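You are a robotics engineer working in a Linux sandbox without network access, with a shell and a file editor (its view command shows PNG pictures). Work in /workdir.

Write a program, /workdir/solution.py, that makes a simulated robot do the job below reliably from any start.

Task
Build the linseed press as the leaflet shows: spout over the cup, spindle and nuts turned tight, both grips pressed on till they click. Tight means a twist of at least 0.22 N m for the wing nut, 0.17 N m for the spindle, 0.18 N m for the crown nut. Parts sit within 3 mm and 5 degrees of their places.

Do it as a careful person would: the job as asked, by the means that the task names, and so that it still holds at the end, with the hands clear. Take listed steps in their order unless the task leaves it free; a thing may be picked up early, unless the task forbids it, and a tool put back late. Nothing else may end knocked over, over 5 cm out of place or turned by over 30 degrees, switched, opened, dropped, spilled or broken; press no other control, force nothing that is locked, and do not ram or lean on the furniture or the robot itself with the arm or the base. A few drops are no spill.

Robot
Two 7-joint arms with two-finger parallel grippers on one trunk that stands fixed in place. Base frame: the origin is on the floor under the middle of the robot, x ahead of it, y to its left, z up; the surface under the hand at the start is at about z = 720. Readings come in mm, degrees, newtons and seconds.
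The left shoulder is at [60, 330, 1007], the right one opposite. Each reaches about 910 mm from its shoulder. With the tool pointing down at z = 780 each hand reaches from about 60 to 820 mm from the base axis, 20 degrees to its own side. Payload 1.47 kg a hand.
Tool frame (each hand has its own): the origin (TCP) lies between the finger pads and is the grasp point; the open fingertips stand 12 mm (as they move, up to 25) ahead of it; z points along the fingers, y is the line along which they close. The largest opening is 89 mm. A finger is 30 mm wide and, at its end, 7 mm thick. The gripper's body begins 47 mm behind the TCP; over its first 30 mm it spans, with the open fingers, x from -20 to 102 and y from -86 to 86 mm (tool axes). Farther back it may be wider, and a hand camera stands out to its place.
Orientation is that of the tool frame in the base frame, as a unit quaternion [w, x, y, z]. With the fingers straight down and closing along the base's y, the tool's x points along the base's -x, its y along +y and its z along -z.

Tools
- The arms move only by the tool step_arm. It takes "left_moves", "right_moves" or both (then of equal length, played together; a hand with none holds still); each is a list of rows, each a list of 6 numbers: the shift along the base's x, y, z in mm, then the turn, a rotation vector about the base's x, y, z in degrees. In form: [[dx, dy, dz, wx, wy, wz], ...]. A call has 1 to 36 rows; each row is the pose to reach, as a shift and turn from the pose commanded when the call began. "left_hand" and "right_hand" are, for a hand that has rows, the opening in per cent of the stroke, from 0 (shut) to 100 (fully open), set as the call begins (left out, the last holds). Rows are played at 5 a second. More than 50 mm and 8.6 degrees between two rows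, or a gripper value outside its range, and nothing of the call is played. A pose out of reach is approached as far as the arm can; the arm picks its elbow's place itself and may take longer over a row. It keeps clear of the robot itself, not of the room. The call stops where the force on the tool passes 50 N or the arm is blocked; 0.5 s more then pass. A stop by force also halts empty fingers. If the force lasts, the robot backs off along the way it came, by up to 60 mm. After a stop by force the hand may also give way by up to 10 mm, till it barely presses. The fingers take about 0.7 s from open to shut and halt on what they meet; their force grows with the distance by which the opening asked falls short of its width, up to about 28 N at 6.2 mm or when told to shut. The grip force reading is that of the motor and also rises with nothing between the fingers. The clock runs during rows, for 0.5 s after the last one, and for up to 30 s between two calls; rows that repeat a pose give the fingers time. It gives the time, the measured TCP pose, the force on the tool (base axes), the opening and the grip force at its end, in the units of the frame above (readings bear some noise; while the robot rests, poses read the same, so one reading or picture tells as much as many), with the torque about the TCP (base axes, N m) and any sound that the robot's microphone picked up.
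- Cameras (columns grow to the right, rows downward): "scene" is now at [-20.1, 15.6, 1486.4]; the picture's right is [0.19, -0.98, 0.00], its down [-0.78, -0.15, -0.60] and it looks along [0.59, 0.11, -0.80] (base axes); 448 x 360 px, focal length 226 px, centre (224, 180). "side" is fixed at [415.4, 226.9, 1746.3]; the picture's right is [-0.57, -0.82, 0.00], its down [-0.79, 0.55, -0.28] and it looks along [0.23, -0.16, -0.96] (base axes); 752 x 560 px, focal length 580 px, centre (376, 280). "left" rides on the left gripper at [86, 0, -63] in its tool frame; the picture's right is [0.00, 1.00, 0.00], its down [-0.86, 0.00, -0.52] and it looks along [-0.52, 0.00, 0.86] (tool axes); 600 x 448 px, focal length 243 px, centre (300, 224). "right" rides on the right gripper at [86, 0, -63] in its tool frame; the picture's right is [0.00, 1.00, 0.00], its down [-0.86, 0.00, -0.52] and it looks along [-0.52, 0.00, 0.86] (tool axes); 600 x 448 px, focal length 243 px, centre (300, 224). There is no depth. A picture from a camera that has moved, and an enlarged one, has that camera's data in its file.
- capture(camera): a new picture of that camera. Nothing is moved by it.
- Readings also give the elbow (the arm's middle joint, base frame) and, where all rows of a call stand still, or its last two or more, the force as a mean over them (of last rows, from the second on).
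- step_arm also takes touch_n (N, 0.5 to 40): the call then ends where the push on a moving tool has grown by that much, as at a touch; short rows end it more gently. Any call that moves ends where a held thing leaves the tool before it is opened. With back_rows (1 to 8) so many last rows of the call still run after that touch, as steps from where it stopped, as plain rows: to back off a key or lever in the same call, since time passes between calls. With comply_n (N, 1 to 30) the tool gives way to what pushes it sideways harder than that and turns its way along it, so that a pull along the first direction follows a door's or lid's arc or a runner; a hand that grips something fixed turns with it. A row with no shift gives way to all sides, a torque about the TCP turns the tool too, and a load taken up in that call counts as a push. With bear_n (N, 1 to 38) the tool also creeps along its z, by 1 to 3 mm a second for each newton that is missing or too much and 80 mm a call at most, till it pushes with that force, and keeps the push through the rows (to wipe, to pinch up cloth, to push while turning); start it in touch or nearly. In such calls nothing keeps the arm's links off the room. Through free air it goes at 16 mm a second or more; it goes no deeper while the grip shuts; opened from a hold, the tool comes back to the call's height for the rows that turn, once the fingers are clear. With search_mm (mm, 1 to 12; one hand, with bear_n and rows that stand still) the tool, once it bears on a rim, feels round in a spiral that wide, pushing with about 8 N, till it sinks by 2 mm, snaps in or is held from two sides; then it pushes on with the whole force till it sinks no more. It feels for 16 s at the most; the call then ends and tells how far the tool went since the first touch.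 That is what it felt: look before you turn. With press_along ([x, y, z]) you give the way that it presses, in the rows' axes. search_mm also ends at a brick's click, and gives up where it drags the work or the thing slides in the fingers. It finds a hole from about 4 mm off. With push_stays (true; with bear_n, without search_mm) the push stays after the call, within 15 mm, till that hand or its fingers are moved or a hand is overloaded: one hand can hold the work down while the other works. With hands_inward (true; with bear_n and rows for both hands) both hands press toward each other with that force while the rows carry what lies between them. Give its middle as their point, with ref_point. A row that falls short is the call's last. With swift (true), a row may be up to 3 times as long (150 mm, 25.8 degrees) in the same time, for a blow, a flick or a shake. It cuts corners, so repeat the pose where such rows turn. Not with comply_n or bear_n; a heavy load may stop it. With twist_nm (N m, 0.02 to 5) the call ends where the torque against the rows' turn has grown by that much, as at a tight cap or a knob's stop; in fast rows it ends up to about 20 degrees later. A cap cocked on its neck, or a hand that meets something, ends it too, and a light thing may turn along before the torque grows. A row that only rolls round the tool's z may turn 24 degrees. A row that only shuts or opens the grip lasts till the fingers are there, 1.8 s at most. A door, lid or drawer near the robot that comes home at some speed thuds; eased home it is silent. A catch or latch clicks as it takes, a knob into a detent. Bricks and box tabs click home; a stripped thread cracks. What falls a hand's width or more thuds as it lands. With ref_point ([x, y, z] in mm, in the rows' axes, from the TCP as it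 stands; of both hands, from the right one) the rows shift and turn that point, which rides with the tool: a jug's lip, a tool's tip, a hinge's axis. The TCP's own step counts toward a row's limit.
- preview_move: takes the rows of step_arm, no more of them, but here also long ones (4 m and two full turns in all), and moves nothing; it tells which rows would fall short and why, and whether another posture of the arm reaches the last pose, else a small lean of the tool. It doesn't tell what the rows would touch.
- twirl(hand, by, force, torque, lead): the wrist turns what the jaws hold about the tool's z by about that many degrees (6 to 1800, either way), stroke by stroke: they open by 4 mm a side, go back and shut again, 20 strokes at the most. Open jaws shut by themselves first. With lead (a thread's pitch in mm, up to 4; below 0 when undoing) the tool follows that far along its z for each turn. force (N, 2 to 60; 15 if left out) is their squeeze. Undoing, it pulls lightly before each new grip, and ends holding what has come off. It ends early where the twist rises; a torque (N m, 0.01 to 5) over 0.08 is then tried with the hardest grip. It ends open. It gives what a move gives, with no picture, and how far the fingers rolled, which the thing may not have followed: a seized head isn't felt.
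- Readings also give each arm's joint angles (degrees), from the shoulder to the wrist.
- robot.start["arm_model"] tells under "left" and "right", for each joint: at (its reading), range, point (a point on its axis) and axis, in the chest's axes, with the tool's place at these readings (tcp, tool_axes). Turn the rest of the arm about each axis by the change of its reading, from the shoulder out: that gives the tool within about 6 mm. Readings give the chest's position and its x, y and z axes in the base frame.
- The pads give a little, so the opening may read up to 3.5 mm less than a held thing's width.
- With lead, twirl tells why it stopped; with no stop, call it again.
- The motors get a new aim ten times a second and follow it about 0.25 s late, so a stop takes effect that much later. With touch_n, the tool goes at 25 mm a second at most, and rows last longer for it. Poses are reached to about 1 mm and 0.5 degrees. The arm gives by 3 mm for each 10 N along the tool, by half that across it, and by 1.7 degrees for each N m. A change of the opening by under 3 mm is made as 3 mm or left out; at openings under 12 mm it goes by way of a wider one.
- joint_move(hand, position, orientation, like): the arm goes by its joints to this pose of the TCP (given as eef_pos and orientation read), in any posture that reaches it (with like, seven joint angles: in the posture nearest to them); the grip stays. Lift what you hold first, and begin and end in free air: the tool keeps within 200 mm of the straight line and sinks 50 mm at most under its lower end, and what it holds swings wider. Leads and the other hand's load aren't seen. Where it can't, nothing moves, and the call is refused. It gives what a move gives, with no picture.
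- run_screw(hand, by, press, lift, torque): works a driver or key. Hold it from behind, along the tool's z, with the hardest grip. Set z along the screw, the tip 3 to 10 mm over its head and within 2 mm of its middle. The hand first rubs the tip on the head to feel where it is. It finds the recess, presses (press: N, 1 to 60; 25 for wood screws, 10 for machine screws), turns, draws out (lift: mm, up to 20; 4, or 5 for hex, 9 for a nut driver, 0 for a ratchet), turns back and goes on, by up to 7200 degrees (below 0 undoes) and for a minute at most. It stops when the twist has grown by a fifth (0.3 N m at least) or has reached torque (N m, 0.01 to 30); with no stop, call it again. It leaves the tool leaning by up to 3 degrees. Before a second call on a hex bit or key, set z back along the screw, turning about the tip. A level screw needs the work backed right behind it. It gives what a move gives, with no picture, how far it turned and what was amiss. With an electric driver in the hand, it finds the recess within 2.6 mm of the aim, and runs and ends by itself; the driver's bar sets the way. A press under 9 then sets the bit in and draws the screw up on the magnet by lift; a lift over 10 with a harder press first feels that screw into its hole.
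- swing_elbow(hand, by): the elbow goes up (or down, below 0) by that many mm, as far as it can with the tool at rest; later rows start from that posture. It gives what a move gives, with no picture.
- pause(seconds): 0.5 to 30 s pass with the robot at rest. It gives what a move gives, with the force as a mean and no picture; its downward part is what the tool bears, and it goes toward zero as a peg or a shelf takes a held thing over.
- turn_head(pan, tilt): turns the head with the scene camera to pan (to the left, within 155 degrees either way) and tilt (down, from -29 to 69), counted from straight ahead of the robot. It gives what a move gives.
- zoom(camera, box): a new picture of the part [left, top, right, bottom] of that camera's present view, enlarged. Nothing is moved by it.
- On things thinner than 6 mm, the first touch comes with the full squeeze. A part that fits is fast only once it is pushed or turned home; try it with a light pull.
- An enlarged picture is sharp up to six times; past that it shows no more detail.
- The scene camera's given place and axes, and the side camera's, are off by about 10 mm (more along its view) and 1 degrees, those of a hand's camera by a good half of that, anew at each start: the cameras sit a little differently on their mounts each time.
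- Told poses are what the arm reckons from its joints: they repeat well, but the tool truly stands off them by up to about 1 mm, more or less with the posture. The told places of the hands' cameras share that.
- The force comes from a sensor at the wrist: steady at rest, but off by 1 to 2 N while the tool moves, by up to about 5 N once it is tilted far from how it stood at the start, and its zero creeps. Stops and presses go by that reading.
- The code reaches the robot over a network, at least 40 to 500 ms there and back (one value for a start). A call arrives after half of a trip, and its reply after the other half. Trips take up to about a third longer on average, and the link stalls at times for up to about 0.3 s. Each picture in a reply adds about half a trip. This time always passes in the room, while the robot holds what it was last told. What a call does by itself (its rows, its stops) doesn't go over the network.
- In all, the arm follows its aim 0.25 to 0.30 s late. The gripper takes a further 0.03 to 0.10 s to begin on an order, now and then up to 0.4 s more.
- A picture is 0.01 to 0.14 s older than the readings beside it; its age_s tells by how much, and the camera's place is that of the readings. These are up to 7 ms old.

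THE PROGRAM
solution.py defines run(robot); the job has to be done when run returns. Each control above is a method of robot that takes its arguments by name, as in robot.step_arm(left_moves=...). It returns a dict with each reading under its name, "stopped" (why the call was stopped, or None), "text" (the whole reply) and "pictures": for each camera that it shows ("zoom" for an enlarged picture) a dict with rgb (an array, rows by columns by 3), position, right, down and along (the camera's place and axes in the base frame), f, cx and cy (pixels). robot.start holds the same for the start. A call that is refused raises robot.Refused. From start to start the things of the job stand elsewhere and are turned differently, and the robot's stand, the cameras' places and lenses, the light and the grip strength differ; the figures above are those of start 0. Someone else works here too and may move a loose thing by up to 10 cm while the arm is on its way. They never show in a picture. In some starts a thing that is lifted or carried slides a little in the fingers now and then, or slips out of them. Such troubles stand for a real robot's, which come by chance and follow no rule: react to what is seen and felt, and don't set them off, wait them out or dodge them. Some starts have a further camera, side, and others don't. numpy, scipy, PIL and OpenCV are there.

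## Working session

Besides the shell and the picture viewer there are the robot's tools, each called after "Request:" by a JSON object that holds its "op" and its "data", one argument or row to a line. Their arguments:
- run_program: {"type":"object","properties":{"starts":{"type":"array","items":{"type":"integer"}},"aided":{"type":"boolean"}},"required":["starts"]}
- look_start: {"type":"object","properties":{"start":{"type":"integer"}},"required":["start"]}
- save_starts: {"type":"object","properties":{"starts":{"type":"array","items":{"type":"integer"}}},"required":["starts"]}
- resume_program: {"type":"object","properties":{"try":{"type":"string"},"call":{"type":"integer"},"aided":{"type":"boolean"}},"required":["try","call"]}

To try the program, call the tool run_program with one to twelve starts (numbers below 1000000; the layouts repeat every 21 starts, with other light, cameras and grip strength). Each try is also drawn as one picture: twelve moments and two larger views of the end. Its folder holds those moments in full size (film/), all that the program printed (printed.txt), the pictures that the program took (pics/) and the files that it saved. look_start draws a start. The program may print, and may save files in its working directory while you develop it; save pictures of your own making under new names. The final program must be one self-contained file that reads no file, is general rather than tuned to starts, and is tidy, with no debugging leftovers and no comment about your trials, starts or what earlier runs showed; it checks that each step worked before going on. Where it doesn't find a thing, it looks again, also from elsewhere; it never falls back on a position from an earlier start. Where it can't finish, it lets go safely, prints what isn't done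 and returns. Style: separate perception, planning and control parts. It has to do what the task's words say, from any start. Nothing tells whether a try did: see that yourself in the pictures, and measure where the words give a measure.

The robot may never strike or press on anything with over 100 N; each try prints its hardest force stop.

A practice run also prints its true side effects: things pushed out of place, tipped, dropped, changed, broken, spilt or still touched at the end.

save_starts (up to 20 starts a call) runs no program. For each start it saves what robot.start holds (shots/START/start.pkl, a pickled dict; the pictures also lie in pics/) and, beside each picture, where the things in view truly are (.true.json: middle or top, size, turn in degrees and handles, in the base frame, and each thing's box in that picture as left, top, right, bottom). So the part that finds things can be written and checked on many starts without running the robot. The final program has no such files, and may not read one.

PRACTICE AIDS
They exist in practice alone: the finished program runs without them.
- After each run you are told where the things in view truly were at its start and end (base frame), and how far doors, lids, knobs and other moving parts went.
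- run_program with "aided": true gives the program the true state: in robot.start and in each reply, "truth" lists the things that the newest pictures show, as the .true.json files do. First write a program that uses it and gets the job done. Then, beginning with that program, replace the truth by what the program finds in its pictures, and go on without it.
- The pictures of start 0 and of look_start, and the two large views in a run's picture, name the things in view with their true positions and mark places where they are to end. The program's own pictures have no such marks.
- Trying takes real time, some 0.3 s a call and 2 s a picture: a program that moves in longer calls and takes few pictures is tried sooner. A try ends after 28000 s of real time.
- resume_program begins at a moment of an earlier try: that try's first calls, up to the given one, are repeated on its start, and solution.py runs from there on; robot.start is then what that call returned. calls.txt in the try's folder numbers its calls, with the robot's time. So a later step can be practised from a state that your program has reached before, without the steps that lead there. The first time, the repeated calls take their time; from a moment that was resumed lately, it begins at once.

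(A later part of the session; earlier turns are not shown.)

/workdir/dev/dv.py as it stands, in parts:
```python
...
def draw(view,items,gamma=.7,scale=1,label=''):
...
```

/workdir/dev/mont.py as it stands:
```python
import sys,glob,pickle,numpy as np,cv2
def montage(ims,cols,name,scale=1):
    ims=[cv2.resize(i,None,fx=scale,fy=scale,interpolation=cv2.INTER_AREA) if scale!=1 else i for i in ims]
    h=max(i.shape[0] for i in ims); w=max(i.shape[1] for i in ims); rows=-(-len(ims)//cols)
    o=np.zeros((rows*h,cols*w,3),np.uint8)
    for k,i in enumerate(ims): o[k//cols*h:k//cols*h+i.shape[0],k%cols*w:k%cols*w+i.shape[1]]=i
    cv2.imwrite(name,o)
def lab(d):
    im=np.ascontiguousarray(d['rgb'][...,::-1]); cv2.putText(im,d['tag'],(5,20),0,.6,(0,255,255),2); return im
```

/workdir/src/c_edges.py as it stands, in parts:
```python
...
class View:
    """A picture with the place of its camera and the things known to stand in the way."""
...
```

```bash
cd /workdir; cat src/c_edges.py; cat dev/xl.py; cat dev/dv.py; cat dev/g0.py
```

```text
# =============================================================================
# Perception: fitting shapes to the edges in pictures
# =============================================================================

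class View:
    """A picture with the place of its camera and the things known to stand in the way."""

    def __init__(self, picture, camera, blockers=()):
        self.rgb = picture["rgb"]
        self.camera = camera
        self.focal = float(picture["f"])
        self.centre = np.array([picture["cx"], picture["cy"]], float) - 0.5
        self.size = np.array(self.rgb.shape[1::-1])
        self.blockers = list(blockers)
        self.tone = cv2.GaussianBlur(np.sqrt(self.rgb.astype(np.float32) + 6), (0, 0), 0.8)
        slope = np.linalg.norm(self.tone[::3, 2::3] - self.tone[::3, :-2:3], axis=2) / 2
        self.noise = max(float(np.quantile(slope, 0.35)), 0.012)
        self.oriented = {}

    @property
    def eye(self):
        return self.camera[:3, 3]

    def project(self, points, camera=None):
        camera = self.camera if camera is None else camera
        local = (np.asarray(points, float) - camera[:3, 3]) @ camera[:3, :3]
        return self.centre + self.focal * local[..., :2] / np.maximum(local[..., 2:], 1e-3)

    def shows(self, points, margin=4):
        pixels = self.project(points)
        ahead = (points - self.eye) @ self.camera[:3, 2] > 10
        return ahead & np.all((pixels > margin) & (pixels < self.size - 1 - margin), axis=-1)

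    def hidden(self, points):
        hidden = np.zeros(len(points), bool)
        for shape, pose in self.blockers:
            back = inverse(pose)
            hidden[~hidden] = shape.hides(apply(back, points[~hidden]), apply(back, self.eye))
        return hidden

    def pixel_size(self, point):
        return max((point - self.eye) @ self.camera[:3, 2], 10.0) / self.focal

    def on_level(self, pixel, z):
        """Where the ray through a pixel meets a level plane."""
        ray = self.camera[:3, :3] @ np.append((np.asarray(pixel) - self.centre) / self.focal, 1)
        return self.eye + ray * (z - self.eye[2]) / ray[2]

    def sample(self, pixels, image=None):
        grid = np.ascontiguousarray(pixels.reshape(len(pixels), -1, 2), np.float32)
        values = cv2.remap(self.tone if image is None else image, grid, None, cv2.INTER_LINEAR,
                           borderMode=cv2.BORDER_REPLICATE)
        return values.reshape(*pixels.shape[:-1], -1)

    def edge_maps(self, shrink):
        """For eight directions, how clearly an edge with that normal runs near each pixel."""
        if shrink not in self.oriented:
            tone = cv2.resize(self.tone, None, fx=1 / shrink, fy=1 / shrink, interpolation=cv2.INTER_AREA)
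            gx, gy = (cv2.Sobel(tone, cv2.CV_32F, *order) / 8 for order in ((1, 0), (0, 1)))
            xx, xy, yy = (gx * gx).sum(2), (gx * gy).sum(2), (gy * gy).sum(2)
            strength = np.sqrt(xx + yy)
            around = cv2.blur(strength, (9, 9))
            clear = strength ** 2 / (strength ** 2 + around ** 2 + (2.5 * self.noise) ** 2)
            direction = np.arctan2(2 * xy, xx - yy)
            maps = [clear * np.maximum(np.cos(direction - k * np.pi / 4), 0) ** 3 for k in range(8)]
            self.oriented[shrink] = [cv2.GaussianBlur(cv2.dilate(m.astype(np.float32), np.ones((2, 2))), (0, 0), 0.7)
                                     for m in maps]
        return self.oriented[shrink]


class Outline:
    """The edge points of a shape that a view should show, and the edges really found near them."""

    def __init__(self, view, shape, pose, spacing=5.0):
        self.view = view
        eye = apply(inverse(pose), view.eye)
        step = max(spacing * view.pixel_size(apply(pose, shape.middle)), 0.4)
        points, tangents = shape.edges(eye, step)
        keep = view.shows(apply(pose, points))
        keep[keep] = ~shape.hides(points[keep], eye)
        keep[keep] = ~view.hidden(apply(pose, points[keep]))
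        self.points, self.tangents = points[keep], tangents[keep]
        self.lay(pose)

    def __len__(self):
        return len(self.points)

    def lay(self, pose):
        self.pixels = self.view.project(apply(pose, self.points))
        self.along = unit(self.view.project(apply(pose, self.points + 0.1 * self.tangents)) - self.pixels)
        self.normals = self.along[:, ::-1] * (1, -1)

    def search(self, reach):
        """Finds, along each normal, the sub-pixel offsets of edges and how clear they are."""
        across = np.arange(-reach - 2, reach + 3.0)
        grid = (self.pixels[:, None, None] + across[None, :, None, None] * self.normals[:, None, None]
                + np.arange(-3, 4, 1.5)[None, None, :, None] * self.along[:, None, None])
        profile = self.view.sample(grid).mean(2)
        slope = np.linalg.norm(profile[:, 2:] - profile[:, :-2], axis=2) / 2
        before, middle, after = slope[:, :-2], slope[:, 1:-1], slope[:, 2:]
        peak = (middle >= before) & (middle > after)
        self.offsets = across[2:-2] + 0.5 * (before - after) / np.minimum(before - 2 * middle + after, -1e-6) * peak
        floor = 2.2 * self.view.noise + 0.15 * slope.max(1, keepdims=True)
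        self.clarity = peak * middle ** 4 / (middle ** 4 + floor ** 4)

    def pull(self, at, spread):
        """For model edges at these offsets: the way to the edges that match them, and their weight."""
        gap = self.offsets - at[:, None]
        weight = self.clarity * np.exp(-0.5 * (gap / spread) ** 2)
        total = weight.sum(1)
        return (weight * gap).sum(1) / np.maximum(total, 1e-9), total / (total + 0.15)

    def agreement(self):
        """For each edge point, how well an edge of the picture lies right on it."""
        self.search(3)
        return (self.clarity * np.exp(-0.5 * (self.offsets / 1.2) ** 2)).max(1)

    def votes(self, reach, shrink):
        """The mean edge response for each shift of the whole outline by up to reach shrunk pixels."""
        maps = self.view.edge_maps(shrink)
        rows, columns = maps[0].shape
        total = np.zeros((2 * reach + 1, 2 * reach + 1), np.float32)
        kinds = np.round(np.arctan2(self.normals[:, 1], self.normals[:, 0]) * 8 / np.pi).astype(int) % 8
        for (u, v), kind in zip(np.round((self.pixels + 0.5) / shrink).astype(int) - reach, kinds):
            u0, v0, u1, v1 = max(u, 0), max(v, 0), min(u + len(total), columns), min(v + len(total), rows)
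            if u1 > u0 and v1 > v0:
                total[v0 - v:v1 - v, u0 - u:u1 - u] += maps[kind][v0:v1, u0:u1]
        return total / max(len(self), 1)


def adjust(scene, slack, spreads=(4.0, 2.5, 1.5, 1.0)):
    """Finds the parameters that lay the model's edges on those of the pictures.

    scene(parameters) lists (view, camera, shape, pose); slack tells how far each parameter may
    be off zero. Returns the parameters, the share of edges that agree and the number of points.
    """
    slack = np.asarray(slack, float)
    values = np.zeros(len(slack))
    outlines = []
    for index, spread in enumerate(spreads):
        items = scene(values)
        if index in (0, 2):
            outlines = [Outline(view, shape, view.camera @ inverse(camera) @ pose)
                        for view, camera, shape, pose in items]
        used = [k for k, outline in enumerate(outlines) if len(outline)]
        if not used:
            return values, 0.0, 0
        nudged = [scene(values + 0.01 * step) for step in np.eye(len(values))]
        slopes = []
        for k in used:
            outline, (view, camera, _, pose) = outlines[k], items[k]
            outline.lay(view.camera @ inverse(camera) @ pose)
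            outline.search(int(2.5 * spread) + 2)
            pixels = np.array([view.project(apply(other[k][3], outline.points), other[k][1]) for other in nudged])
            slopes.append(((pixels - outline.pixels) * outline.normals).sum(2).T / 0.01)
        slope = np.vstack(slopes)
        change = np.zeros(len(values))
        for _ in range(6):
            gap, weight = map(np.concatenate, zip(*(outlines[k].pull(s @ change, spread)
                                                    for k, s in zip(used, slopes))))
            weight = weight / spread ** 2
            matrix = slope.T @ (weight[:, None] * slope) + np.diag(slack ** -2)
            change += np.linalg.solve(matrix, slope.T @ (weight * gap) - (values + change) / slack ** 2)
        values = values + change
    agreement = []
    for outline, (view, camera, _, pose) in zip(outlines, scene(values)):
        if len(outline):
            outline.lay(view.camera @ inverse(camera) @ pose)
            agreement.append(outline.agreement())
    agreement = np.concatenate(agreement)
    return values, float(agreement.mean()), len(agreement)


class Fit:
    """A pose found for a shape, with the share of its edges that the pictures confirm."""

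    def __init__(self, pose, score=0.0, points=0):
        self.pose, self.score, self.points = pose, score, points


def refine(views, shape, pose, slack, axes=None, spreads=(4.0, 2.5, 1.5, 1.0)):
    """Fits a pose that is nearly right. slack: three shifts and three turns along the given axes."""
    axes = np.eye(3) if axes is None else axes[:3, :3]
    slack = np.asarray(slack, float)
    free = slack > 0
    pivot = apply(pose, shape.middle)

    def placed(values):
        step = np.zeros(6)
        step[free] = values
        return moved(turned_about(pose, pivot, axes @ step[3:]), axes @ step[:3])

    def scene(values):
        at = placed(values)
        return [(view, view.camera, shape, at) for view in views]

    values, score, points = adjust(scene, slack[free], spreads)
    return Fit(placed(values), score, points)


def sweep(view, shape, poses, reach, plane=(X, Y), keep=3):
    """Slides each pose by up to reach in a plane and returns the best few places, best first."""
    found = []
    for pose in poses:
        middle = apply(pose, shape.middle)
        size = view.pixel_size(middle)
        shrink = int(np.clip(round(0.5 / size), 1, 4))
        outline = Outline(view, shape, pose, spacing=4.0 * shrink)
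        if len(outline) < 12:
            continue
        middle = apply(pose, outline.points.mean(0))
        slope = np.column_stack([view.project(middle + way) - view.project(middle) for way in plane])
        span = int(min(reach * np.abs(slope).sum(1).max() / shrink, 110)) + 1
        votes = outline.votes(span, shrink)
        rows, columns = np.nonzero(votes >= cv2.dilate(votes, np.ones((5, 5))))
        steps = np.linalg.solve(slope, np.array([columns - span, rows - span], float) * shrink).T
        scores = votes[rows, columns] * (np.linalg.norm(steps, axis=1) <= reach)
        found += [Fit(moved(pose, steps[k] @ np.array(plane)), float(scores[k]), len(outline))
                  for k in np.argsort(-scores)[:keep] if scores[k] > 0]
    return sorted(found, key=lambda fit: -fit.score)[:keep]


def locate(views, shape, poses, reach, slack, axes=None, keep=3):
    """Searches about the given poses and returns the best fit."""
    plane = (X, Y) if axes is None else (axes[:3, 0], axes[:3, 1])
    fits = [refine(views, shape, rough.pose, slack, axes) for rough in sweep(views[0], shape, poses, reach, plane, keep)]
    return max(fits, key=lambda fit: fit.score, default=Fit(poses[0]))
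import numpy as np, cv2, time, pickle
from scipy.spatial.transform import Rotation as Rot
def q2R(q): return Rot.from_quat([q[1],q[2],q[3],q[0]]).as_matrix()
def R2q(R):
    q=Rot.from_matrix(R).as_quat(); return [float(q[3]),float(q[0]),float(q[1]),float(q[2])]
def rv(v): return Rot.from_rotvec(np.radians(v)).as_matrix()
DOWN=np.diag([-1.,1,-1])
def down(yaw=0,pitch=0): return rv([0,0,yaw])@rv([0,pitch,0])@DOWN
class X:
    def __init__(s,robot):
        s.r=robot; s.last=robot.start; s.log=[]
    def pose(s,h): return np.array(s.last[h+'_eef_pos'],float), q2R(s.last[h+'_orientation'])
    def call(s,name,**k):
        t=time.time(); r=getattr(s.r,name)(**k)
        if 'left_eef_pos' in r: s.last=r
        s.dt=time.time()-t
        return r
    def rows(s,h,p,R,step=40,ang=7.5):
        p0,R0=s.pose(h); d=np.array(p,float)-p0; w=np.degrees(Rot.from_matrix(R@R0.T).as_rotvec())
        n=int(max(1,np.ceil(np.linalg.norm(d)/step),np.ceil(np.linalg.norm(w)/ang)))
        return [[float(v) for v in np.r_[d,w]*(i+1)/n] for i in range(n)]
    def go(s,h,p,R=None,step=40,grip=None,**k):
        if R is None: R=s.pose(h)[1]
        while True:
            rows=s.rows(h,p,R,step); kk=dict(k); kk[h+'_moves']=rows[:36]
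            if grip is not None: kk[h+'_hand']=grip
            r=s.call('step_arm',**kk)
            if len(rows)<=36 or r['stopped']: break
        if r['stopped']: print('stopped',r['stopped'])
        return r
    def grip(s,h,g):
        return s.call('step_arm',**{h+'_moves':[[0]*6],h+'_hand':g})
    def pic(s,cam,box=None,tag=''):
        if box is not None and (box[2]-box[0]<20 or box[3]-box[1]<20): return None
        r=s.r.capture(camera=cam) if box is None else s.r.zoom(camera=cam,box=[int(v) for v in box])
        p=r['pictures'][cam if box is None else 'zoom']
        d=dict(p); d.update(tag=tag,cam=cam,state={k:v for k,v in s.last.items() if k not in('pictures','text','arm_model')},truth=r.get('truth'))
        s.log.append(d); return p
    def save(s,name='log.pkl'): pickle.dump(s.log,open(name,'wb'))

def axrot(a,t):
    x,y,z=a; c,s=np.cos(t),np.sin(t); C=1-c
    return np.array([[c+x*x*C,x*y*C-z*s,x*z*C+y*s],[y*x*C+z*s,c+y*y*C,y*z*C-x*s],[z*x*C-y*s,z*y*C+x*s,c+z*z*C]])
class Kin:
    def __init__(s,start,h):
        m=start['arm_model'][h]; s.q0=np.array(m['at']); s.lim=np.array(m['range'])
        c=np.array(start['chest position']); A=np.array(start['chest axes']).T
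        s.pt=np.array(m['point'])@A.T+c; s.ax=np.array(m['axis'])@A.T; s.ax/=np.linalg.norm(s.ax,axis=1)[:,None]
        s.tcp=A@np.array(m['tcp'])+c; s.R=A@np.array(m['tool_axes']).T
    def fk(s,q):
        R=np.eye(3); t=np.zeros(3); P=[];Ax=[]
        for i in range(7):
            P.append(R@s.pt[i]+t); Ax.append(R@s.ax[i])
            Q=axrot(s.ax[i],np.radians(q[i]-s.q0[i])); t=t+R@(s.pt[i]-Q@s.pt[i]); R=R@Q
        return R@s.tcp+t,R@s.R,np.array(P),np.array(Ax)
    def ik(s,p,R,q=None):
        d=np.array(p)-s.pt[0]; az=np.degrees(np.arctan2(d[1],d[0]))
        best=None
        for j7 in ((0,120,-120) if q is None else (None,)):
            qq=np.array([az*s.ax[0][2],0,0,90,0,80,j7],float) if q is None else np.array(q,float)
            for it in range(80):
                pp,RR,P,A=s.fk(qq)
                e=np.r_[(p-pp)/300,Rot.from_matrix(R@RR.T).as_rotvec()]
                J=np.vstack([np.cross(A,pp-P).T/300,A.T])
                Ji=J.T@np.linalg.inv(J@J.T+1e-4*np.eye(6))
                z=np.zeros(7); z[2]=-np.radians(qq[2])*.5
                dq=Ji@e+(np.eye(7)-Ji@J)@z
                dq*=min(1,.3/np.abs(dq).max()); qq=np.clip(qq+np.degrees(dq),s.lim[:,0]+3,s.lim[:,1]-3)
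                if np.abs(dq).max()<1e-4: break
            err=np.linalg.norm(e)*300
            if best is None or err<best[0]-.5: best=(err,qq)
        return best
def jm(x,h,p,R):
    k=Kin(x.r.start if 'arm_model' in x.r.start else x.start0,h); err,q=k.ik(np.array(p,float),R)
    if err>2: print('ik err',err,p)
    r=x.call('joint_move',hand=h,position=[float(v) for v in p],orientation=R2q(R),like=[float(v) for v in q])
    return r
def box_at(p,P,half):
    d=np.array(P)-p['position']; z=d@p['along']; u=p['cx']+p['f']*(d@p['right'])/z; v=p['cy']+p['f']*(d@p['down'])/z
    h=max(half*p['f']/z,37); H,W=p['rgb'].shape[:2]
    return [max(0,u-h*1.34),max(0,v-h),min(W,u+h*1.34),min(H,v+h)]
import sys,glob,pickle,time,json,numpy as np,cv2
sys.path.insert(0,'/workdir/dev')
from mont import montage
np.set_printoptions(precision=2,suppress=True,linewidth=200)
for f in sorted(glob.glob('/workdir/src/*.py')): exec(compile(open(f).read(),f,'exec'))
def q2R(q): return Rotation.from_quat([q[1],q[2],q[3],q[0]]).as_matrix()
def told(d):
    A=np.column_stack([d['right'],d['down'],d['along']]); u,_,v=np.linalg.svd(A); return frame(d['position'],u@v)
def draw(view,items,gamma=.7,scale=1,label=''):
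    im=np.ascontiguousarray((255*(view.rgb[...,::-1]/255.)**gamma).astype(np.uint8))
    if scale!=1: im=cv2.resize(im,None,fx=scale,fy=scale,interpolation=cv2.INTER_CUBIC)
    for shape,pose in items:
        o=Outline(view,shape,pose)
        if not len(o): continue
        a=o.agreement()
        for p,s in zip(o.pixels,a):
            cv2.circle(im,tuple(np.round(((p+.5)*scale-.5)*8).astype(int)),7,(0,255,0) if s>.5 else (0,0,255),-1,cv2.LINE_AA,3)
    cv2.putText(im,label,(5,18),0,.55,(0,255,255),2)
    return im
exec(open('/workdir/dev/dv.py').read())
from scipy.optimize import least_squares
L=pickle.load(open('/workdir/runs/009_start0/log.pkl','rb')); T={}
for d in L:
    if d['tag'].startswith('grip') and d['cam']=='right': d['tag']=d['tag'].replace('grip','gripR')
    T[d['tag']]=d
def tool(d): h=d['cam']; return frame(d['state'][h+'_eef_pos'],q2R(d['state'][h+'_orientation']))
def ortho(v,pose,w,h,s,gamma=.7,grid=10):
    # plane z=0 of pose, centred
    K=np.array([[v.focal,0,v.centre[0]],[0,v.focal,v.centre[1]],[0,0,1]])@v.camera[:3,:3].T
    O=apply(pose,[-w/2,h/2,0]); H=K@np.column_stack([pose[:3,0]/s,-pose[:3,1]/s,O-v.eye])
    im=cv2.warpPerspective(v.rgb[...,::-1],H,(int(w*s),int(h*s)),flags=cv2.WARP_INVERSE_MAP|cv2.INTER_CUBIC)
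    im=np.ascontiguousarray((255*(im/255.)**gamma).astype(np.uint8))
    for a in range(-200,201,grid):
        cv2.putText(im,str(a),(int((a+w/2)*s)-8,10),0,.35,(0,255,255)); cv2.putText(im,str(a),(0,int((h/2-a)*s)+4),0,.35,(0,255,255))
        for b in range(-200,201,grid): cv2.circle(im,(int((a+w/2)*s),int((h/2-b)*s)),1,(0,0,255),-1)
    return im
def cyl(r,h,z0=0): return [(0,z0),(r,z0),(r,h),(0,h)]
def energy(v,pose,rs,zs):
    ang=np.linspace(0,2*np.pi,180,endpoint=False); c,s=np.cos(ang),np.sin(ang)
    gx=cv2.Sobel(v.tone,cv2.CV_32F,1,0)/8; gy=cv2.Sobel(v.tone,cv2.CV_32F,0,1)/8
    out=np.zeros((len(zs),len(rs)))
    for j,z in enumerate(zs):
        P=np.stack([rs[:,None]*c,rs[:,None]*s,0*rs[:,None]*c+z],-1); px=v.project(apply(pose,P))
        t=unit(np.roll(px,-1,1)-np.roll(px,1,1)); a=v.sample(px,gx); b=v.sample(px,gy)
        n=np.linalg.norm(a*t[...,1:]-b*t[...,:1],axis=-1); tt=np.linalg.norm(a*t[...,:1]+b*t[...,1:],axis=-1)
        out[j]=np.log1p(np.maximum(n-2*tt,0)/(3*v.noise)).mean(1)
    return out
def eplot(E,rs,zs,s,label):
    im=cv2.applyColorMap((255*E/E.max()).astype(np.uint8)[::-1],cv2.COLORMAP_INFERNO); k=s*(rs[1]-rs[0])
    im=cv2.resize(im,None,fx=k,fy=k,interpolation=cv2.INTER_CUBIC)
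    for r in range(0,int(rs[-1])+1,2): cv2.putText(im,str(r),(int((r-rs[0])*s)-4,im.shape[0]-2),0,.3,(255,255,255))
    for z in range(int(zs[0])//2*2,int(zs[-1])+1,2): cv2.putText(im,str(z),(0,int((zs[-1]-z)*s)+4),0,.3,(255,255,255))
    cv2.putText(im,label,(30,14),0,.5,(0,255,255))
    pk=(E>=cv2.dilate(E,np.ones((7,7))))&(E>.3*E.max()); j,i=np.nonzero(pk); o=np.argsort(-E[j,i])[:14]
    print(label,' '.join(f'({rs[i[k]]:.1f},{zs[j[k]]:.1f}|{E[j[k],i[k]]:.2f})' for k in o))
    return im
def fitgeo(build,par,views,poses,slack=(2,2,2,0,0,0),spreads=(5,4,3,2,1.5,1.2,1,1),gs=1.,shared=True):
    """build(**par)->Shape; every view has its own small shift; turns shared"""
    names=list(par); g=np.array([par[n] for n in names],float); g0=g.copy(); poses=list(poses); sl=np.array(slack,float); nv=len(views)
    for sp in spreads:
        shape=build(**dict(zip(names,g))); rows=[]; outs=[]
        nud=[build(**dict(zip(names,g+e*1e-5))) for e in np.eye(len(g))]
        for k,(v,P) in enumerate(zip(views,poses)):
            eye=apply(inverse(P),v.eye); step=max(5*v.pixel_size(apply(P,shape.middle)),.4)*1.00137
            pts,tg=shape.edges(eye,step); keep=v.shows(apply(P,pts)); keep[keep]=~shape.hides(pts[keep],eye); keep[keep]=~v.hidden(apply(P,pts[keep]))
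            o=Outline(v,shape,P); o.points,o.tangents=pts[keep],tg[keep]; o.lay(P); o.search(int(2.5*sp)+2)
            J=np.zeros((len(o),len(g)+3*nv+3))
            d=lambda Q:((v.project(Q)-o.pixels)*o.normals).sum(1)
            for i,s2 in enumerate(nud):
                p2=s2.edges(eye,step)[0]
                if len(p2)==len(pts): J[:,i]=d(apply(P,p2[keep]))/1e-5
            W=apply(P,o.points)
            for i in range(3):
                J[:,len(g)+3*k+i]=d(W+np.eye(3)[i]*1e-3)/1e-3
                J[:,-3+i]=d(apply(P@turn(*np.eye(3)[i]*1e-3),o.points))/1e-3
            rows.append(J); outs.append(o)
        J=np.vstack(rows); pri=np.r_[np.full(len(g),gs),np.tile(sl[:3],nv),sl[3:]]+1e-6; ch=np.zeros(J.shape[1])
        for it in range(8):
            gap,w=map(np.concatenate,zip(*(o.pull(j@ch,sp) for o,j in zip(outs,rows)))); w=w/sp**2
            ch+=np.linalg.solve(J.T@(w[:,None]*J)+np.diag(pri**-2*10),J.T@(w*gap)-10*(ch+np.r_[g-g0,np.zeros(3*nv+3)])/pri**2)
        g=g+ch[:len(g)]; poses=[moved(P,ch[len(g)+3*k:len(g)+3*k+3])@turn(*ch[-3:]) for k,P in enumerate(poses)]
    shape=build(**dict(zip(names,g)))
    print(' '.join(f'{n}={x:.2f}' for n,x in zip(names,g)),'| score',np.round([Outline(v,shape,P).agreement().mean() for v,P in zip(views,poses)],2),'z',np.round([P[2,3] for P in poses],1))
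    return shape,poses
def S(*p): return Shape(Lathe(list(p)))
def fitgen(build,par,views,poses,groups,slack,spreads=(4,3,2,1.5,1.2,1,1),gs=1.):
    """build(k,**par)->Shape; views of one group share a 6-dof change in the shape's frame"""
    names=list(par); g=np.array([par[n] for n in names],float); g0=g.copy(); poses=list(poses); ng=max(groups)+1; n=len(g)
    for sp in spreads:
        rows=[]; outs=[]
        for k,(v,P) in enumerate(zip(views,poses)):
            shape=build(k,**dict(zip(names,g)))
            eye=apply(inverse(P),v.eye); step=max(5*v.pixel_size(apply(P,shape.middle)),.4)*1.00137
            pts,tg=shape.edges(eye,step); keep=v.shows(apply(P,pts)); keep[keep]=~shape.hides(pts[keep],eye); keep[keep]=~v.hidden(apply(P,pts[keep]))
            o=Outline(v,shape,P); o.points,o.tangents=pts[keep],tg[keep]; o.lay(P); o.search(int(2.5*sp)+2)
            J=np.zeros((len(o),n+6*ng)); d=lambda Q:((v.project(Q)-o.pixels)*o.normals).sum(1)
            for i,e in enumerate(np.eye(n)):
                p2=build(k,**dict(zip(names,g+e*1e-5))).edges(eye,step)[0]
                if len(p2)==len(pts): J[:,i]=d(apply(P,p2[keep]))/1e-5
            for i in range(3):
                J[:,n+6*groups[k]+i]=d(apply(P@shift(*np.eye(3)[i]*1e-3),o.points))/1e-3
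                J[:,n+6*groups[k]+3+i]=d(apply(P@turn(*np.eye(3)[i]*1e-3),o.points))/1e-3
            rows.append(J); outs.append(o)
        J=np.vstack(rows); pri=np.r_[np.full(n,gs),np.tile(slack,ng)]+1e-6; ch=np.zeros(J.shape[1])
        for it in range(6):
            gap,w=map(np.concatenate,zip(*(o.pull(j@ch,sp) for o,j in zip(outs,rows)))); w=w/sp**2
            ch+=np.linalg.solve(J.T@(w[:,None]*J)+np.diag(pri**-2*3),J.T@(w*gap)-3*(ch+np.r_[g-g0,np.zeros(6*ng)])/pri**2)
        g=g+ch[:n]; c=ch[n:].reshape(-1,6); poses=[P@frame(c[groups[k],:3],rotation(c[groups[k],3:])) for k,P in enumerate(poses)]
    par=dict(zip(names,g))
    print(' '.join(f'{n}={x:.2f}' for n,x in zip(names,g)),'| score',np.round(np.mean([Outline(v,build(k,**par),P).agreement().mean() for k,(v,P) in enumerate(zip(views,poses))]),3))
    return par,poses
MOUNT=frame((86,0,-63),np.array([[0,1,0],[-.85618,0,-.51668],[-.51668,0,.85618]]).T)
```

```bash
cd /workdir; cat /tmp/f1.py; echo ------; cat /tmp/c4.py; echo -----; cat /tmp/e4.py; cat dev/mont.py; cp /tmp/f1.py /tmp/c4.py /tmp/e4.py /tmp/cb.pkl dev/
```

```text
exec(open('/workdir/dev/g0.py').read())
def tip(w): return np.sqrt(55**2-(w/2-9)**2)-30.04
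def fingers(w,gap=0,pt=2,px=15,pz0=1,pz1=38,pr=3,t=6,X0=16,z1=39,r=4,bx=8,bt=12,bz=8,dz=0):
    out=[]
    for s in (0,180):
        F=turn(z=s)@shift(0,w/2+gap,tip(w)+dz*(w/88))@turn(x=90)  # local x=x, y=z, z=-y
        out.append(Prism(rounded([(-px,-pz1),(px,-pz1),(px,-pz0),(-px,-pz0)],pr),-pt,0,F))
        R=rounded([(-X0,-z1),(X0,-z1),(X0,0),(-X0,0)],r)
        out.append(Prism([(-X0,-z1),(X0,-z1)]+R[10:],-t,-pt,F))
        R=rounded([(-bx,-z1),(bx,-z1),(bx,-bz),(-bx,-bz)],4)
        out.append(Prism([(-bx,-37),(bx,-37)]+R[10:],-bt,-t,F))
    return Shape(*out)
if __name__=='__main__':
  V=[];W=[];P=[];G=[];keys=[]
  for s in (0,1,2,3,4,5,6,7):
    L=pickle.load(open(f'/workdir/runs/011_start{s}/log.pkl','rb'))
    for h in ('left','right'):
        ds=[d for d in L if d['tag'].startswith('fing '+h)]; ws=[d['state'][h+'_gripper_width'] for d in ds]
        vs=[View(d,MOUNT) for d in ds]
        r=sweep(vs[-1],fingers(ws[-1]),[frame(MOUNT[:3,2]*k) for k in (-6,-3,0,3,6)],16,(MOUNT[:3,0],MOUNT[:3,1]))
        best=None
        for f in r:
            def scene(x):
                p=f.pose@frame(x[:3],rotation(x[3:])); return [(v,v.camera,sh,p) for v,sh in zip(vs,shs)]
            shs=[fingers(w) for w in ws]
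            x,sc,n=adjust(scene,[4,4,4,1,1,1],(8,5,3,2,1.5))
            if best is None or sc>best[0]: best=(sc,f.pose@frame(x[:3],rotation(x[3:])))
        print(s,h,ws,best[0],best[1][:3,3],rotation_vector(best[1]))
        V+=vs;W+=ws;P+=[best[1]]*5;G+=[len(keys)]*5;keys.append((s,h))
  par,P=fitgen(lambda k,**p:fingers(W[k],**p),dict(gap=0,pt=2,px=15,pz0=1,pz1=38,pr=3,t=6,X0=16,z1=39,r=4,bx=8,bt=12,bz=8,dz=0),V,P,G,[3,3,3,1,1,1],(4,3,2,1.5,1,1))
  for k,p in zip(keys,P[::5]): c=inverse(p)@MOUNT; print(k,c[:3,3]-MOUNT[:3,3],rotation_vector(inverse(p)))
  pickle.dump((par,dict(zip(keys,P[::5]))),open('/tmp/fing.pkl','wb'))
  montage([draw(V[k],[(fingers(W[k],**par),P[k])],.45) for k in (0,2,4,15,17,19)],3,'/tmp/a.png')
------
exec(open('/workdir/dev/g0.py').read())
C,B=pickle.load(open('/tmp/cb.pkl','rb'))
v=lambda t:View(T[t],told(T[t])@C)
ims=[]
def go(name,P,build,par,yaws=(0,),slack=(2,2,2,0,0,0),show=1,reach=10,**k):
    vs=[v(t) for t in T if t.split()[0]==name]; sh=build(**par)
    ps=[locate([w],sh,[shift(*P,720)@turn(z=a) for a in yaws],reach,[3,3,2,0,0,5 if len(yaws)>1 else 0]).pose for w in vs]
    if len(yaws)>1: ps=[frame(p[:3,3],ps[show]) for p in ps]
    sh,ps=fitgeo(build,par,vs,ps,slack,**k); ims.append(draw(vs[show],[(sh,ps[show])],label=name)); return sh,ps
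go('cup',(485,421),lambda a,b,c,d,e:S((0,0),(21-e,0),(21,e),(21,a),(b,32),(c,d),(c,3,0),(0,3)),dict(a=31.2,b=19.5,c=18,d=31.2,e=1.2))
go('plate',(526,345),lambda h,a,b,c,d,e,f,g,i,j:S((h,0),(21,0),(21,a),(b,12),(c,12),(d,j),(e,12),(f,12),(g,j),(i,12),(h,12)),dict(h=5.4,a=10.6,b=19.6,c=18,d=17,e=16,f=12,g=11,i=10,j=11))
go('ring',(651,297),lambda a,b,c,d,e,f,g,h,i,j:S((h,j),(25.4,j,0),(25.4,0,0),(28.5,0),(28.5,a),(b,c),(d,c),(d,e),(f,22),(g,22),(h,i)),dict(a=17.2,b=28,c=18,d=24.8,e=21,f=23.8,g=22.8,h=21.9,i=21,j=4.5))
go('pan',(705,444),lambda a,b,c,d,e,f,w,wi,l,h:Shape(Lathe([(0,0),(42,0),(42,h),(a,h),(a,b),(c,b),(c,d),(e,f),(0,f)]),block((-w,-wi),(-l,-41),(0,h)),block((wi,w),(-l,-41),(0,h)),block((-w,w),(-l,-41),(0,b))),dict(a=39,b=3,c=5,d=9.5,e=3.4,f=12,w=10,wi=8,l=66,h=17.99),yaws=range(90,110,2))
def nut(h,r,a,b,t,x1,z1,x2,z2,x3,z3,z0):
    wing=lambda s:Prism([(r-1,z0),(r+.5,z0),(20,z1),(x2,z2),(x3,z3),(r-2,b)],-t,t,turn(z=s)@turn(x=90))
    return Shape(Lathe([(h,0),(r,0),(r,a),(r-(b-a),b),(h,b)]),wing(0),wing(180))
go('nut',(540,200),nut,dict(h=4.2,r=9,a=9.4,b=10,t=2,x1=0,z1=13,x2=19.5,z2=19,x3=15,z3=20,z0=1),yaws=range(0,180,4))
def bar(r,h,x,pr,pz,tr,w1,w2,ah,mx,my,mh,hx,hy):
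    ends=[Lathe([(0,0),(r,0),(r,h),(pr,h),(pr,pz),(tr,28),(0,28)],shift(s*x)) for s in(1,-1)]
    arms=[Prism([(s*mx,-w1),(s*(x-8),-w2),(s*(x-8),w2),(s*mx,w1)],0,ah) for s in (1,-1)]
    return Shape(*ends,*arms,block((hx,mx),(-my,my),(0,mh)),block((-mx,-hx),(-my,my),(0,mh)),block((-hx,hx),(hy,my),(0,mh)),block((-hx,hx),(-my,-hy),(0,mh)))
go('bar',(377,82),bar,dict(r=12,h=10,x=52,pr=4,pz=26,tr=3,w1=9.5,w2=7,ah=10,mx=13,my=11,mh=10,hx=6.5,hy=4.5),yaws=range(33,46,2),show=2,slack=(2,2,2,0,0,2))
montage(ims,3,'/tmp/a.png')
-----
CAM=np.array([86,0,-63.]); CR=np.array([[0,1,0],[-.8556,0,-.5176],[-.5176,0,.8556]])
def nomcam(x,h):
    p,R=x.pose(h); return dict(position=p+R@CAM,right=R@CR[0],down=R@CR[1],along=R@CR[2],f=242.9,cx=300,cy=224,rgb=np.zeros((448,600)))
def run(robot):
    x=X(robot)
    def campose(c,az=0,pitch=18):
        R=down(180+az)@rv([0,pitch,0]); return np.array(c)-R@CAM,R
    for h,sg in (('left',1),('right',-1)):
        p,R=x.pose(h); x.go(h,[p[0],p[1],1080])
    for cx in (440,750):
      for h,sg in (('left',1),('right',-1)):
        p,R=campose([cx,240*sg,1170]); jm(x,h,p,R)
      for h in ('left','right'):
        x.pic(h,None,tag=f'full {h} {cx}')
        for i in (0,1):
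            for j in (0,1): x.pic(h,[100+200*i,10+149*j,300+200*i,159+149*j],tag=f'tile {h} {cx}')
    for g in (100,55,12):
        x.call('step_arm',left_moves=[[0]*6]*2,right_moves=[[0]*6]*2,left_hand=g,right_hand=g)
        for h in ('left','right'):
            if g==100:
                x.pic(h,[70,265,290,429],tag=f'fing {h} {g}'); x.pic(h,[310,265,530,429],tag=f'fing {h} {g}')
            elif g==55:
                x.pic(h,[140,250,340,399],tag=f'fing {h} {g}'); x.pic(h,[260,250,460,399],tag=f'fing {h} {g}')
            else: x.pic(h,[200,245,400,394],tag=f'fing {h} {g}')
    x.call('step_arm',left_moves=[[0]*6]*2,right_moves=[[0]*6]*2,left_hand=100,right_hand=100)
    b=[t for t in robot.start['truth'] if t['name']=='press base'][0]; P=np.array(b['centre']); P[2]=760
    if abs(b['yaw']+90)<10:
      for h,sg in (('left',1),('right',-1)):
        jm(x,'right' if h=='left' else 'left',[400,-400*sg,1080],down(180))
        az=np.degrees(np.arctan2(P[1]-330*sg,P[0]-60))
        for i,(yw,pi,dx,dy,z) in enumerate([(180,0,0,0,950),(180,25,-70,60,980),(180,20,-50,-60,1020),(90,0,0,0,960),(270,0,0,0,960),(40,0,-40,0,1000)]):
            R=down(az+yw)@rv([0,pi,0]); T=np.r_[P[:2]+(rv([0,0,az])@[dx,dy,0])[:2],z]
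            if i==0: jm(x,h,T,R)
            else: x.go(h,T,R)
            x.call('pause',seconds=.5)
            x.pic(h,box_at(nomcam(x,h),P,110),tag=f'base {h} {i}')
        x.go(h,T+[0,0,60])
    x.save()
import sys,glob,pickle,numpy as np,cv2
def montage(ims,cols,name,scale=1):
    ims=[cv2.resize(i,None,fx=scale,fy=scale,interpolation=cv2.INTER_AREA) if scale!=1 else i for i in ims]
    h=max(i.shape[0] for i in ims); w=max(i.shape[1] for i in ims); rows=-(-len(ims)//cols)
    o=np.zeros((rows*h,cols*w,3),np.uint8)
    for k,i in enumerate(ims): o[k//cols*h:k//cols*h+i.shape[0],k%cols*w:k%cols*w+i.shape[1]]=i
    cv2.imwrite(name,o)
def lab(d):
    im=np.ascontiguousarray(d['rgb'][...,::-1]); cv2.putText(im,d['tag'],(5,20),0,.6,(0,255,255),2); return im
```

View /workdir/runs/004_start0/leaflet.png

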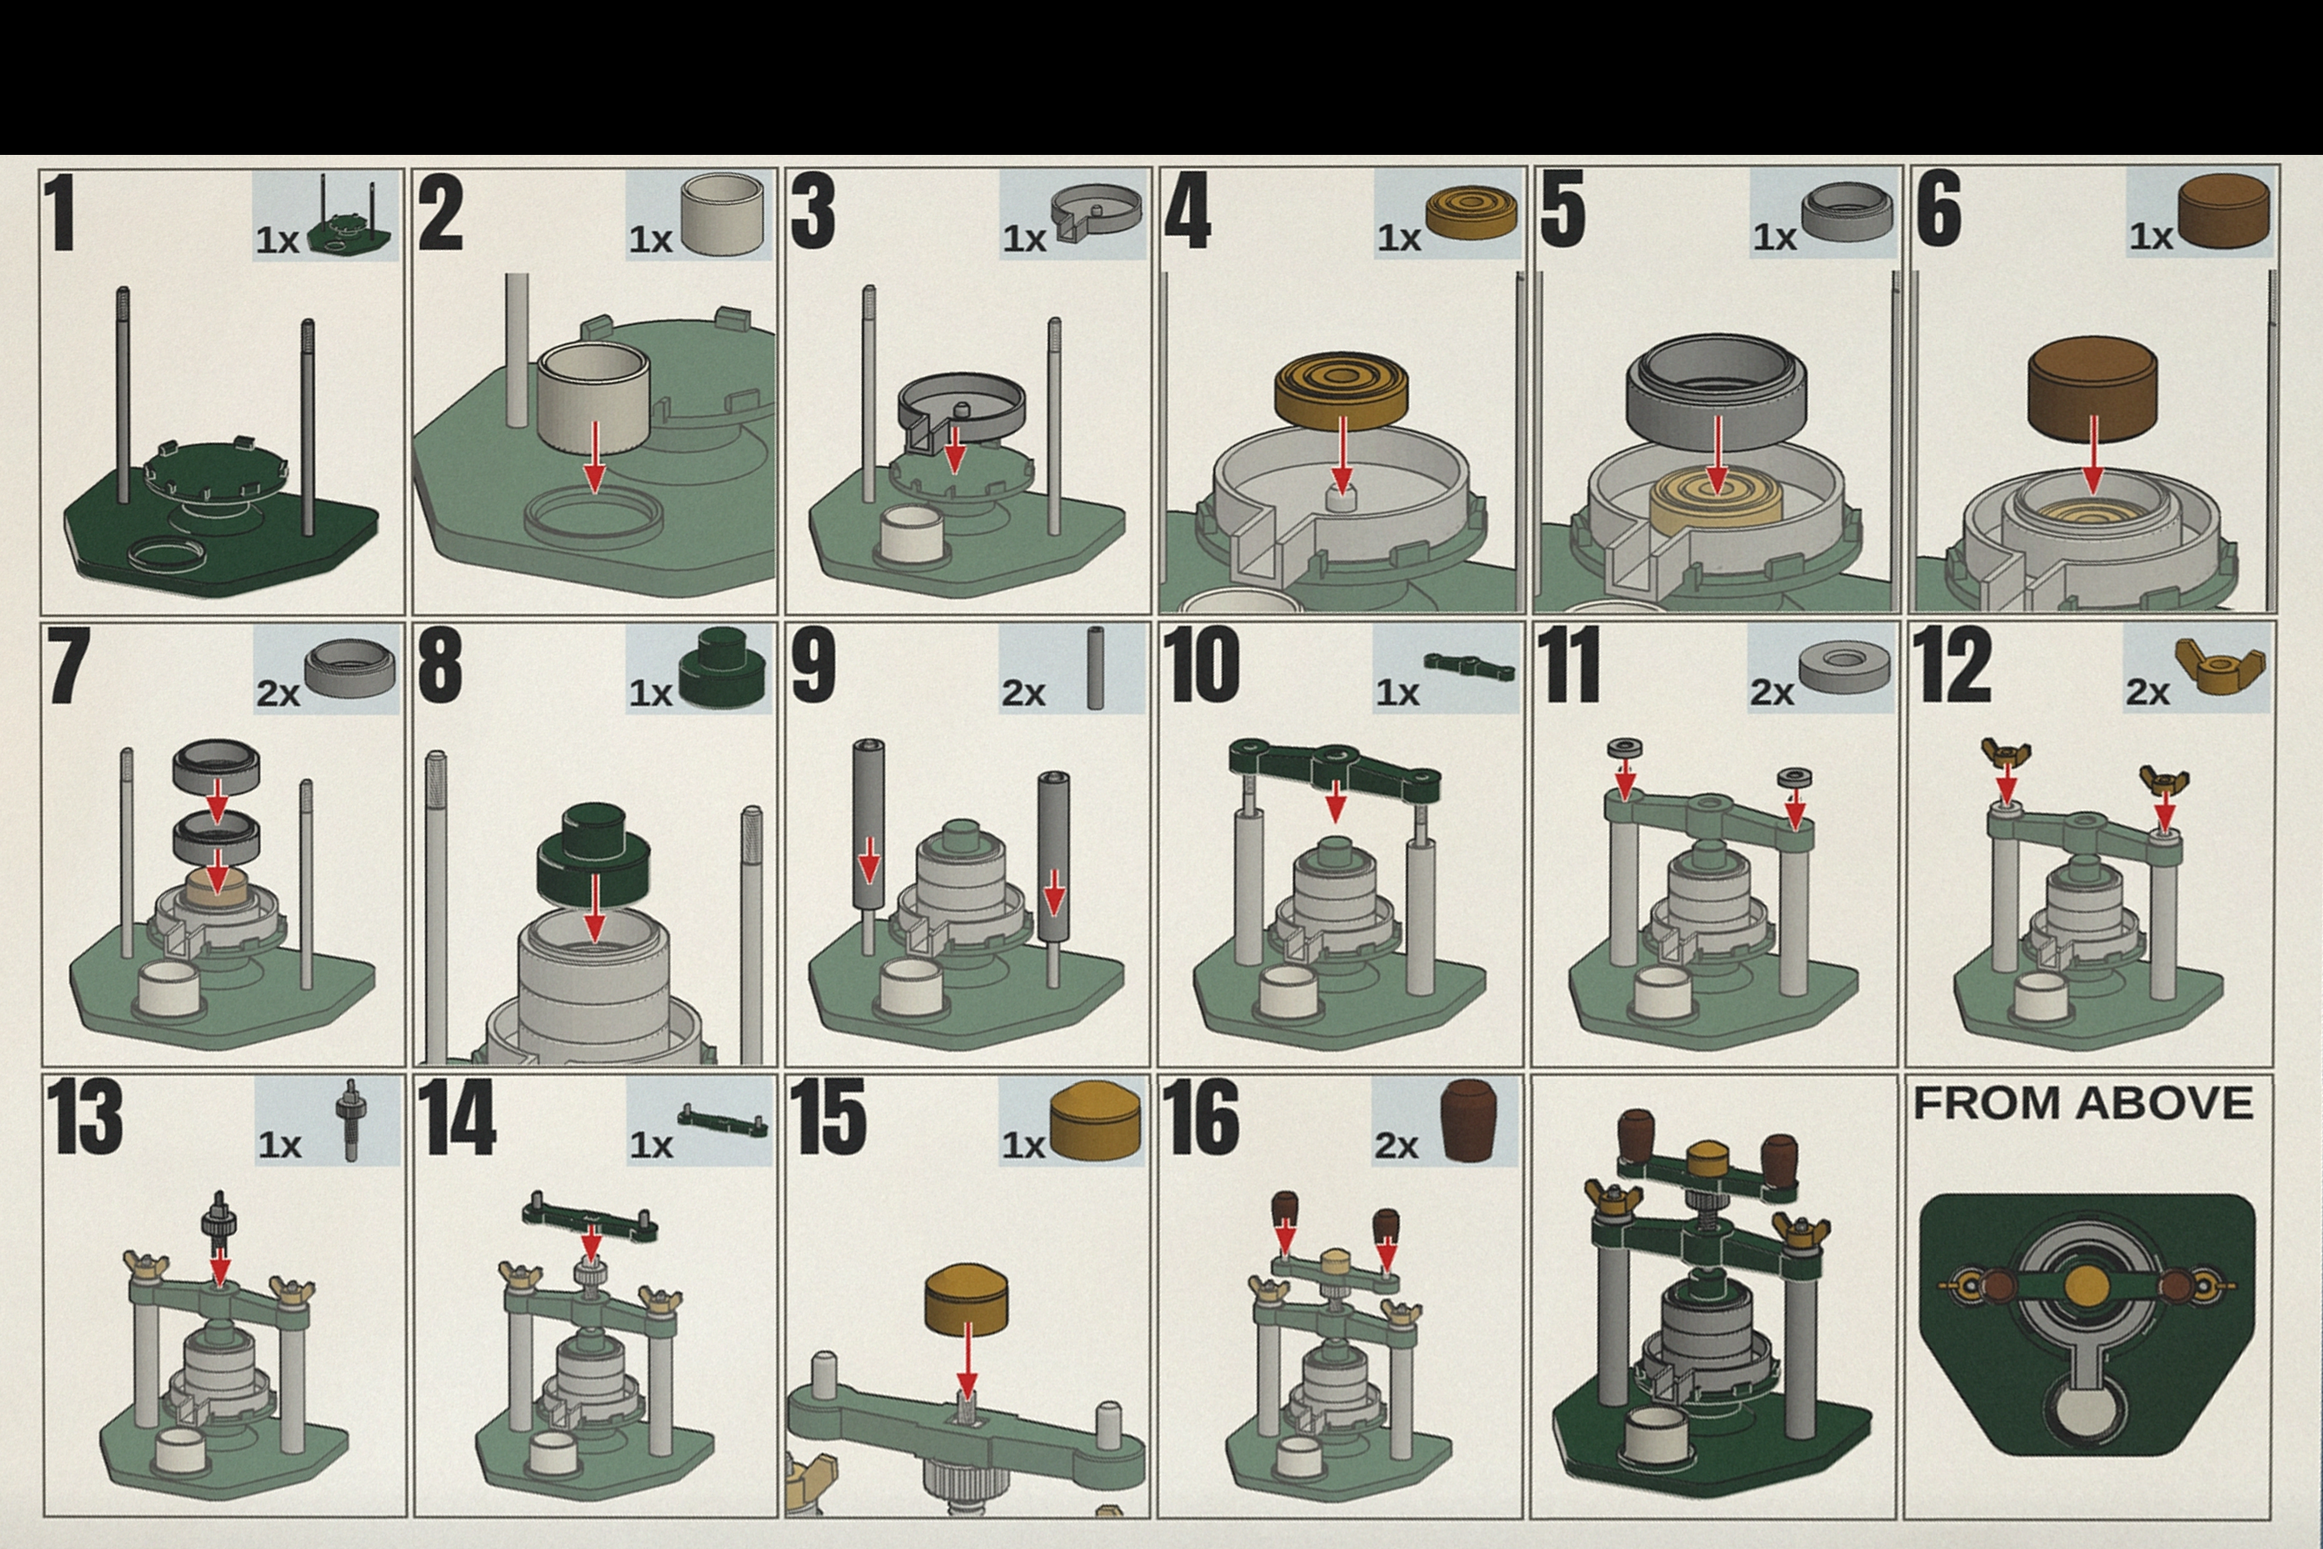

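View /workdir/start0/pics/000_side.png

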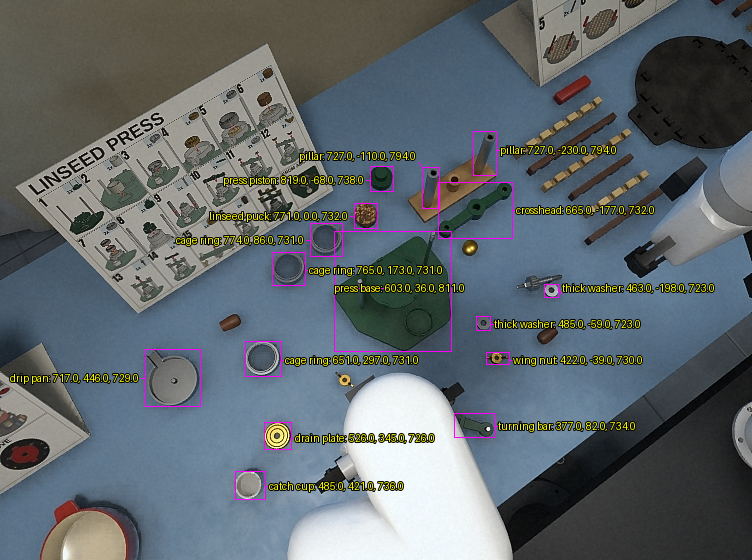

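```bash
cd /workdir; cat > /tmp/a.py <<'E'
exec(open('/workdir/dev/dv.py').read())
ims=[]
for s,h in ((1,'left'),(3,'right')):
    L=pickle.load(open(f'/workdir/runs/011_start{s}/log.pkl','rb'))
    ds=[d for d in L if d['tag'].startswith('fing '+h)]
    for k in (0,2,4): ims.append(draw(View(ds[k],np.eye(4)),[],.5))
montage(ims,3,'/tmp/a.png')
E
python /tmp/a.py
```

```text
(no output)
```

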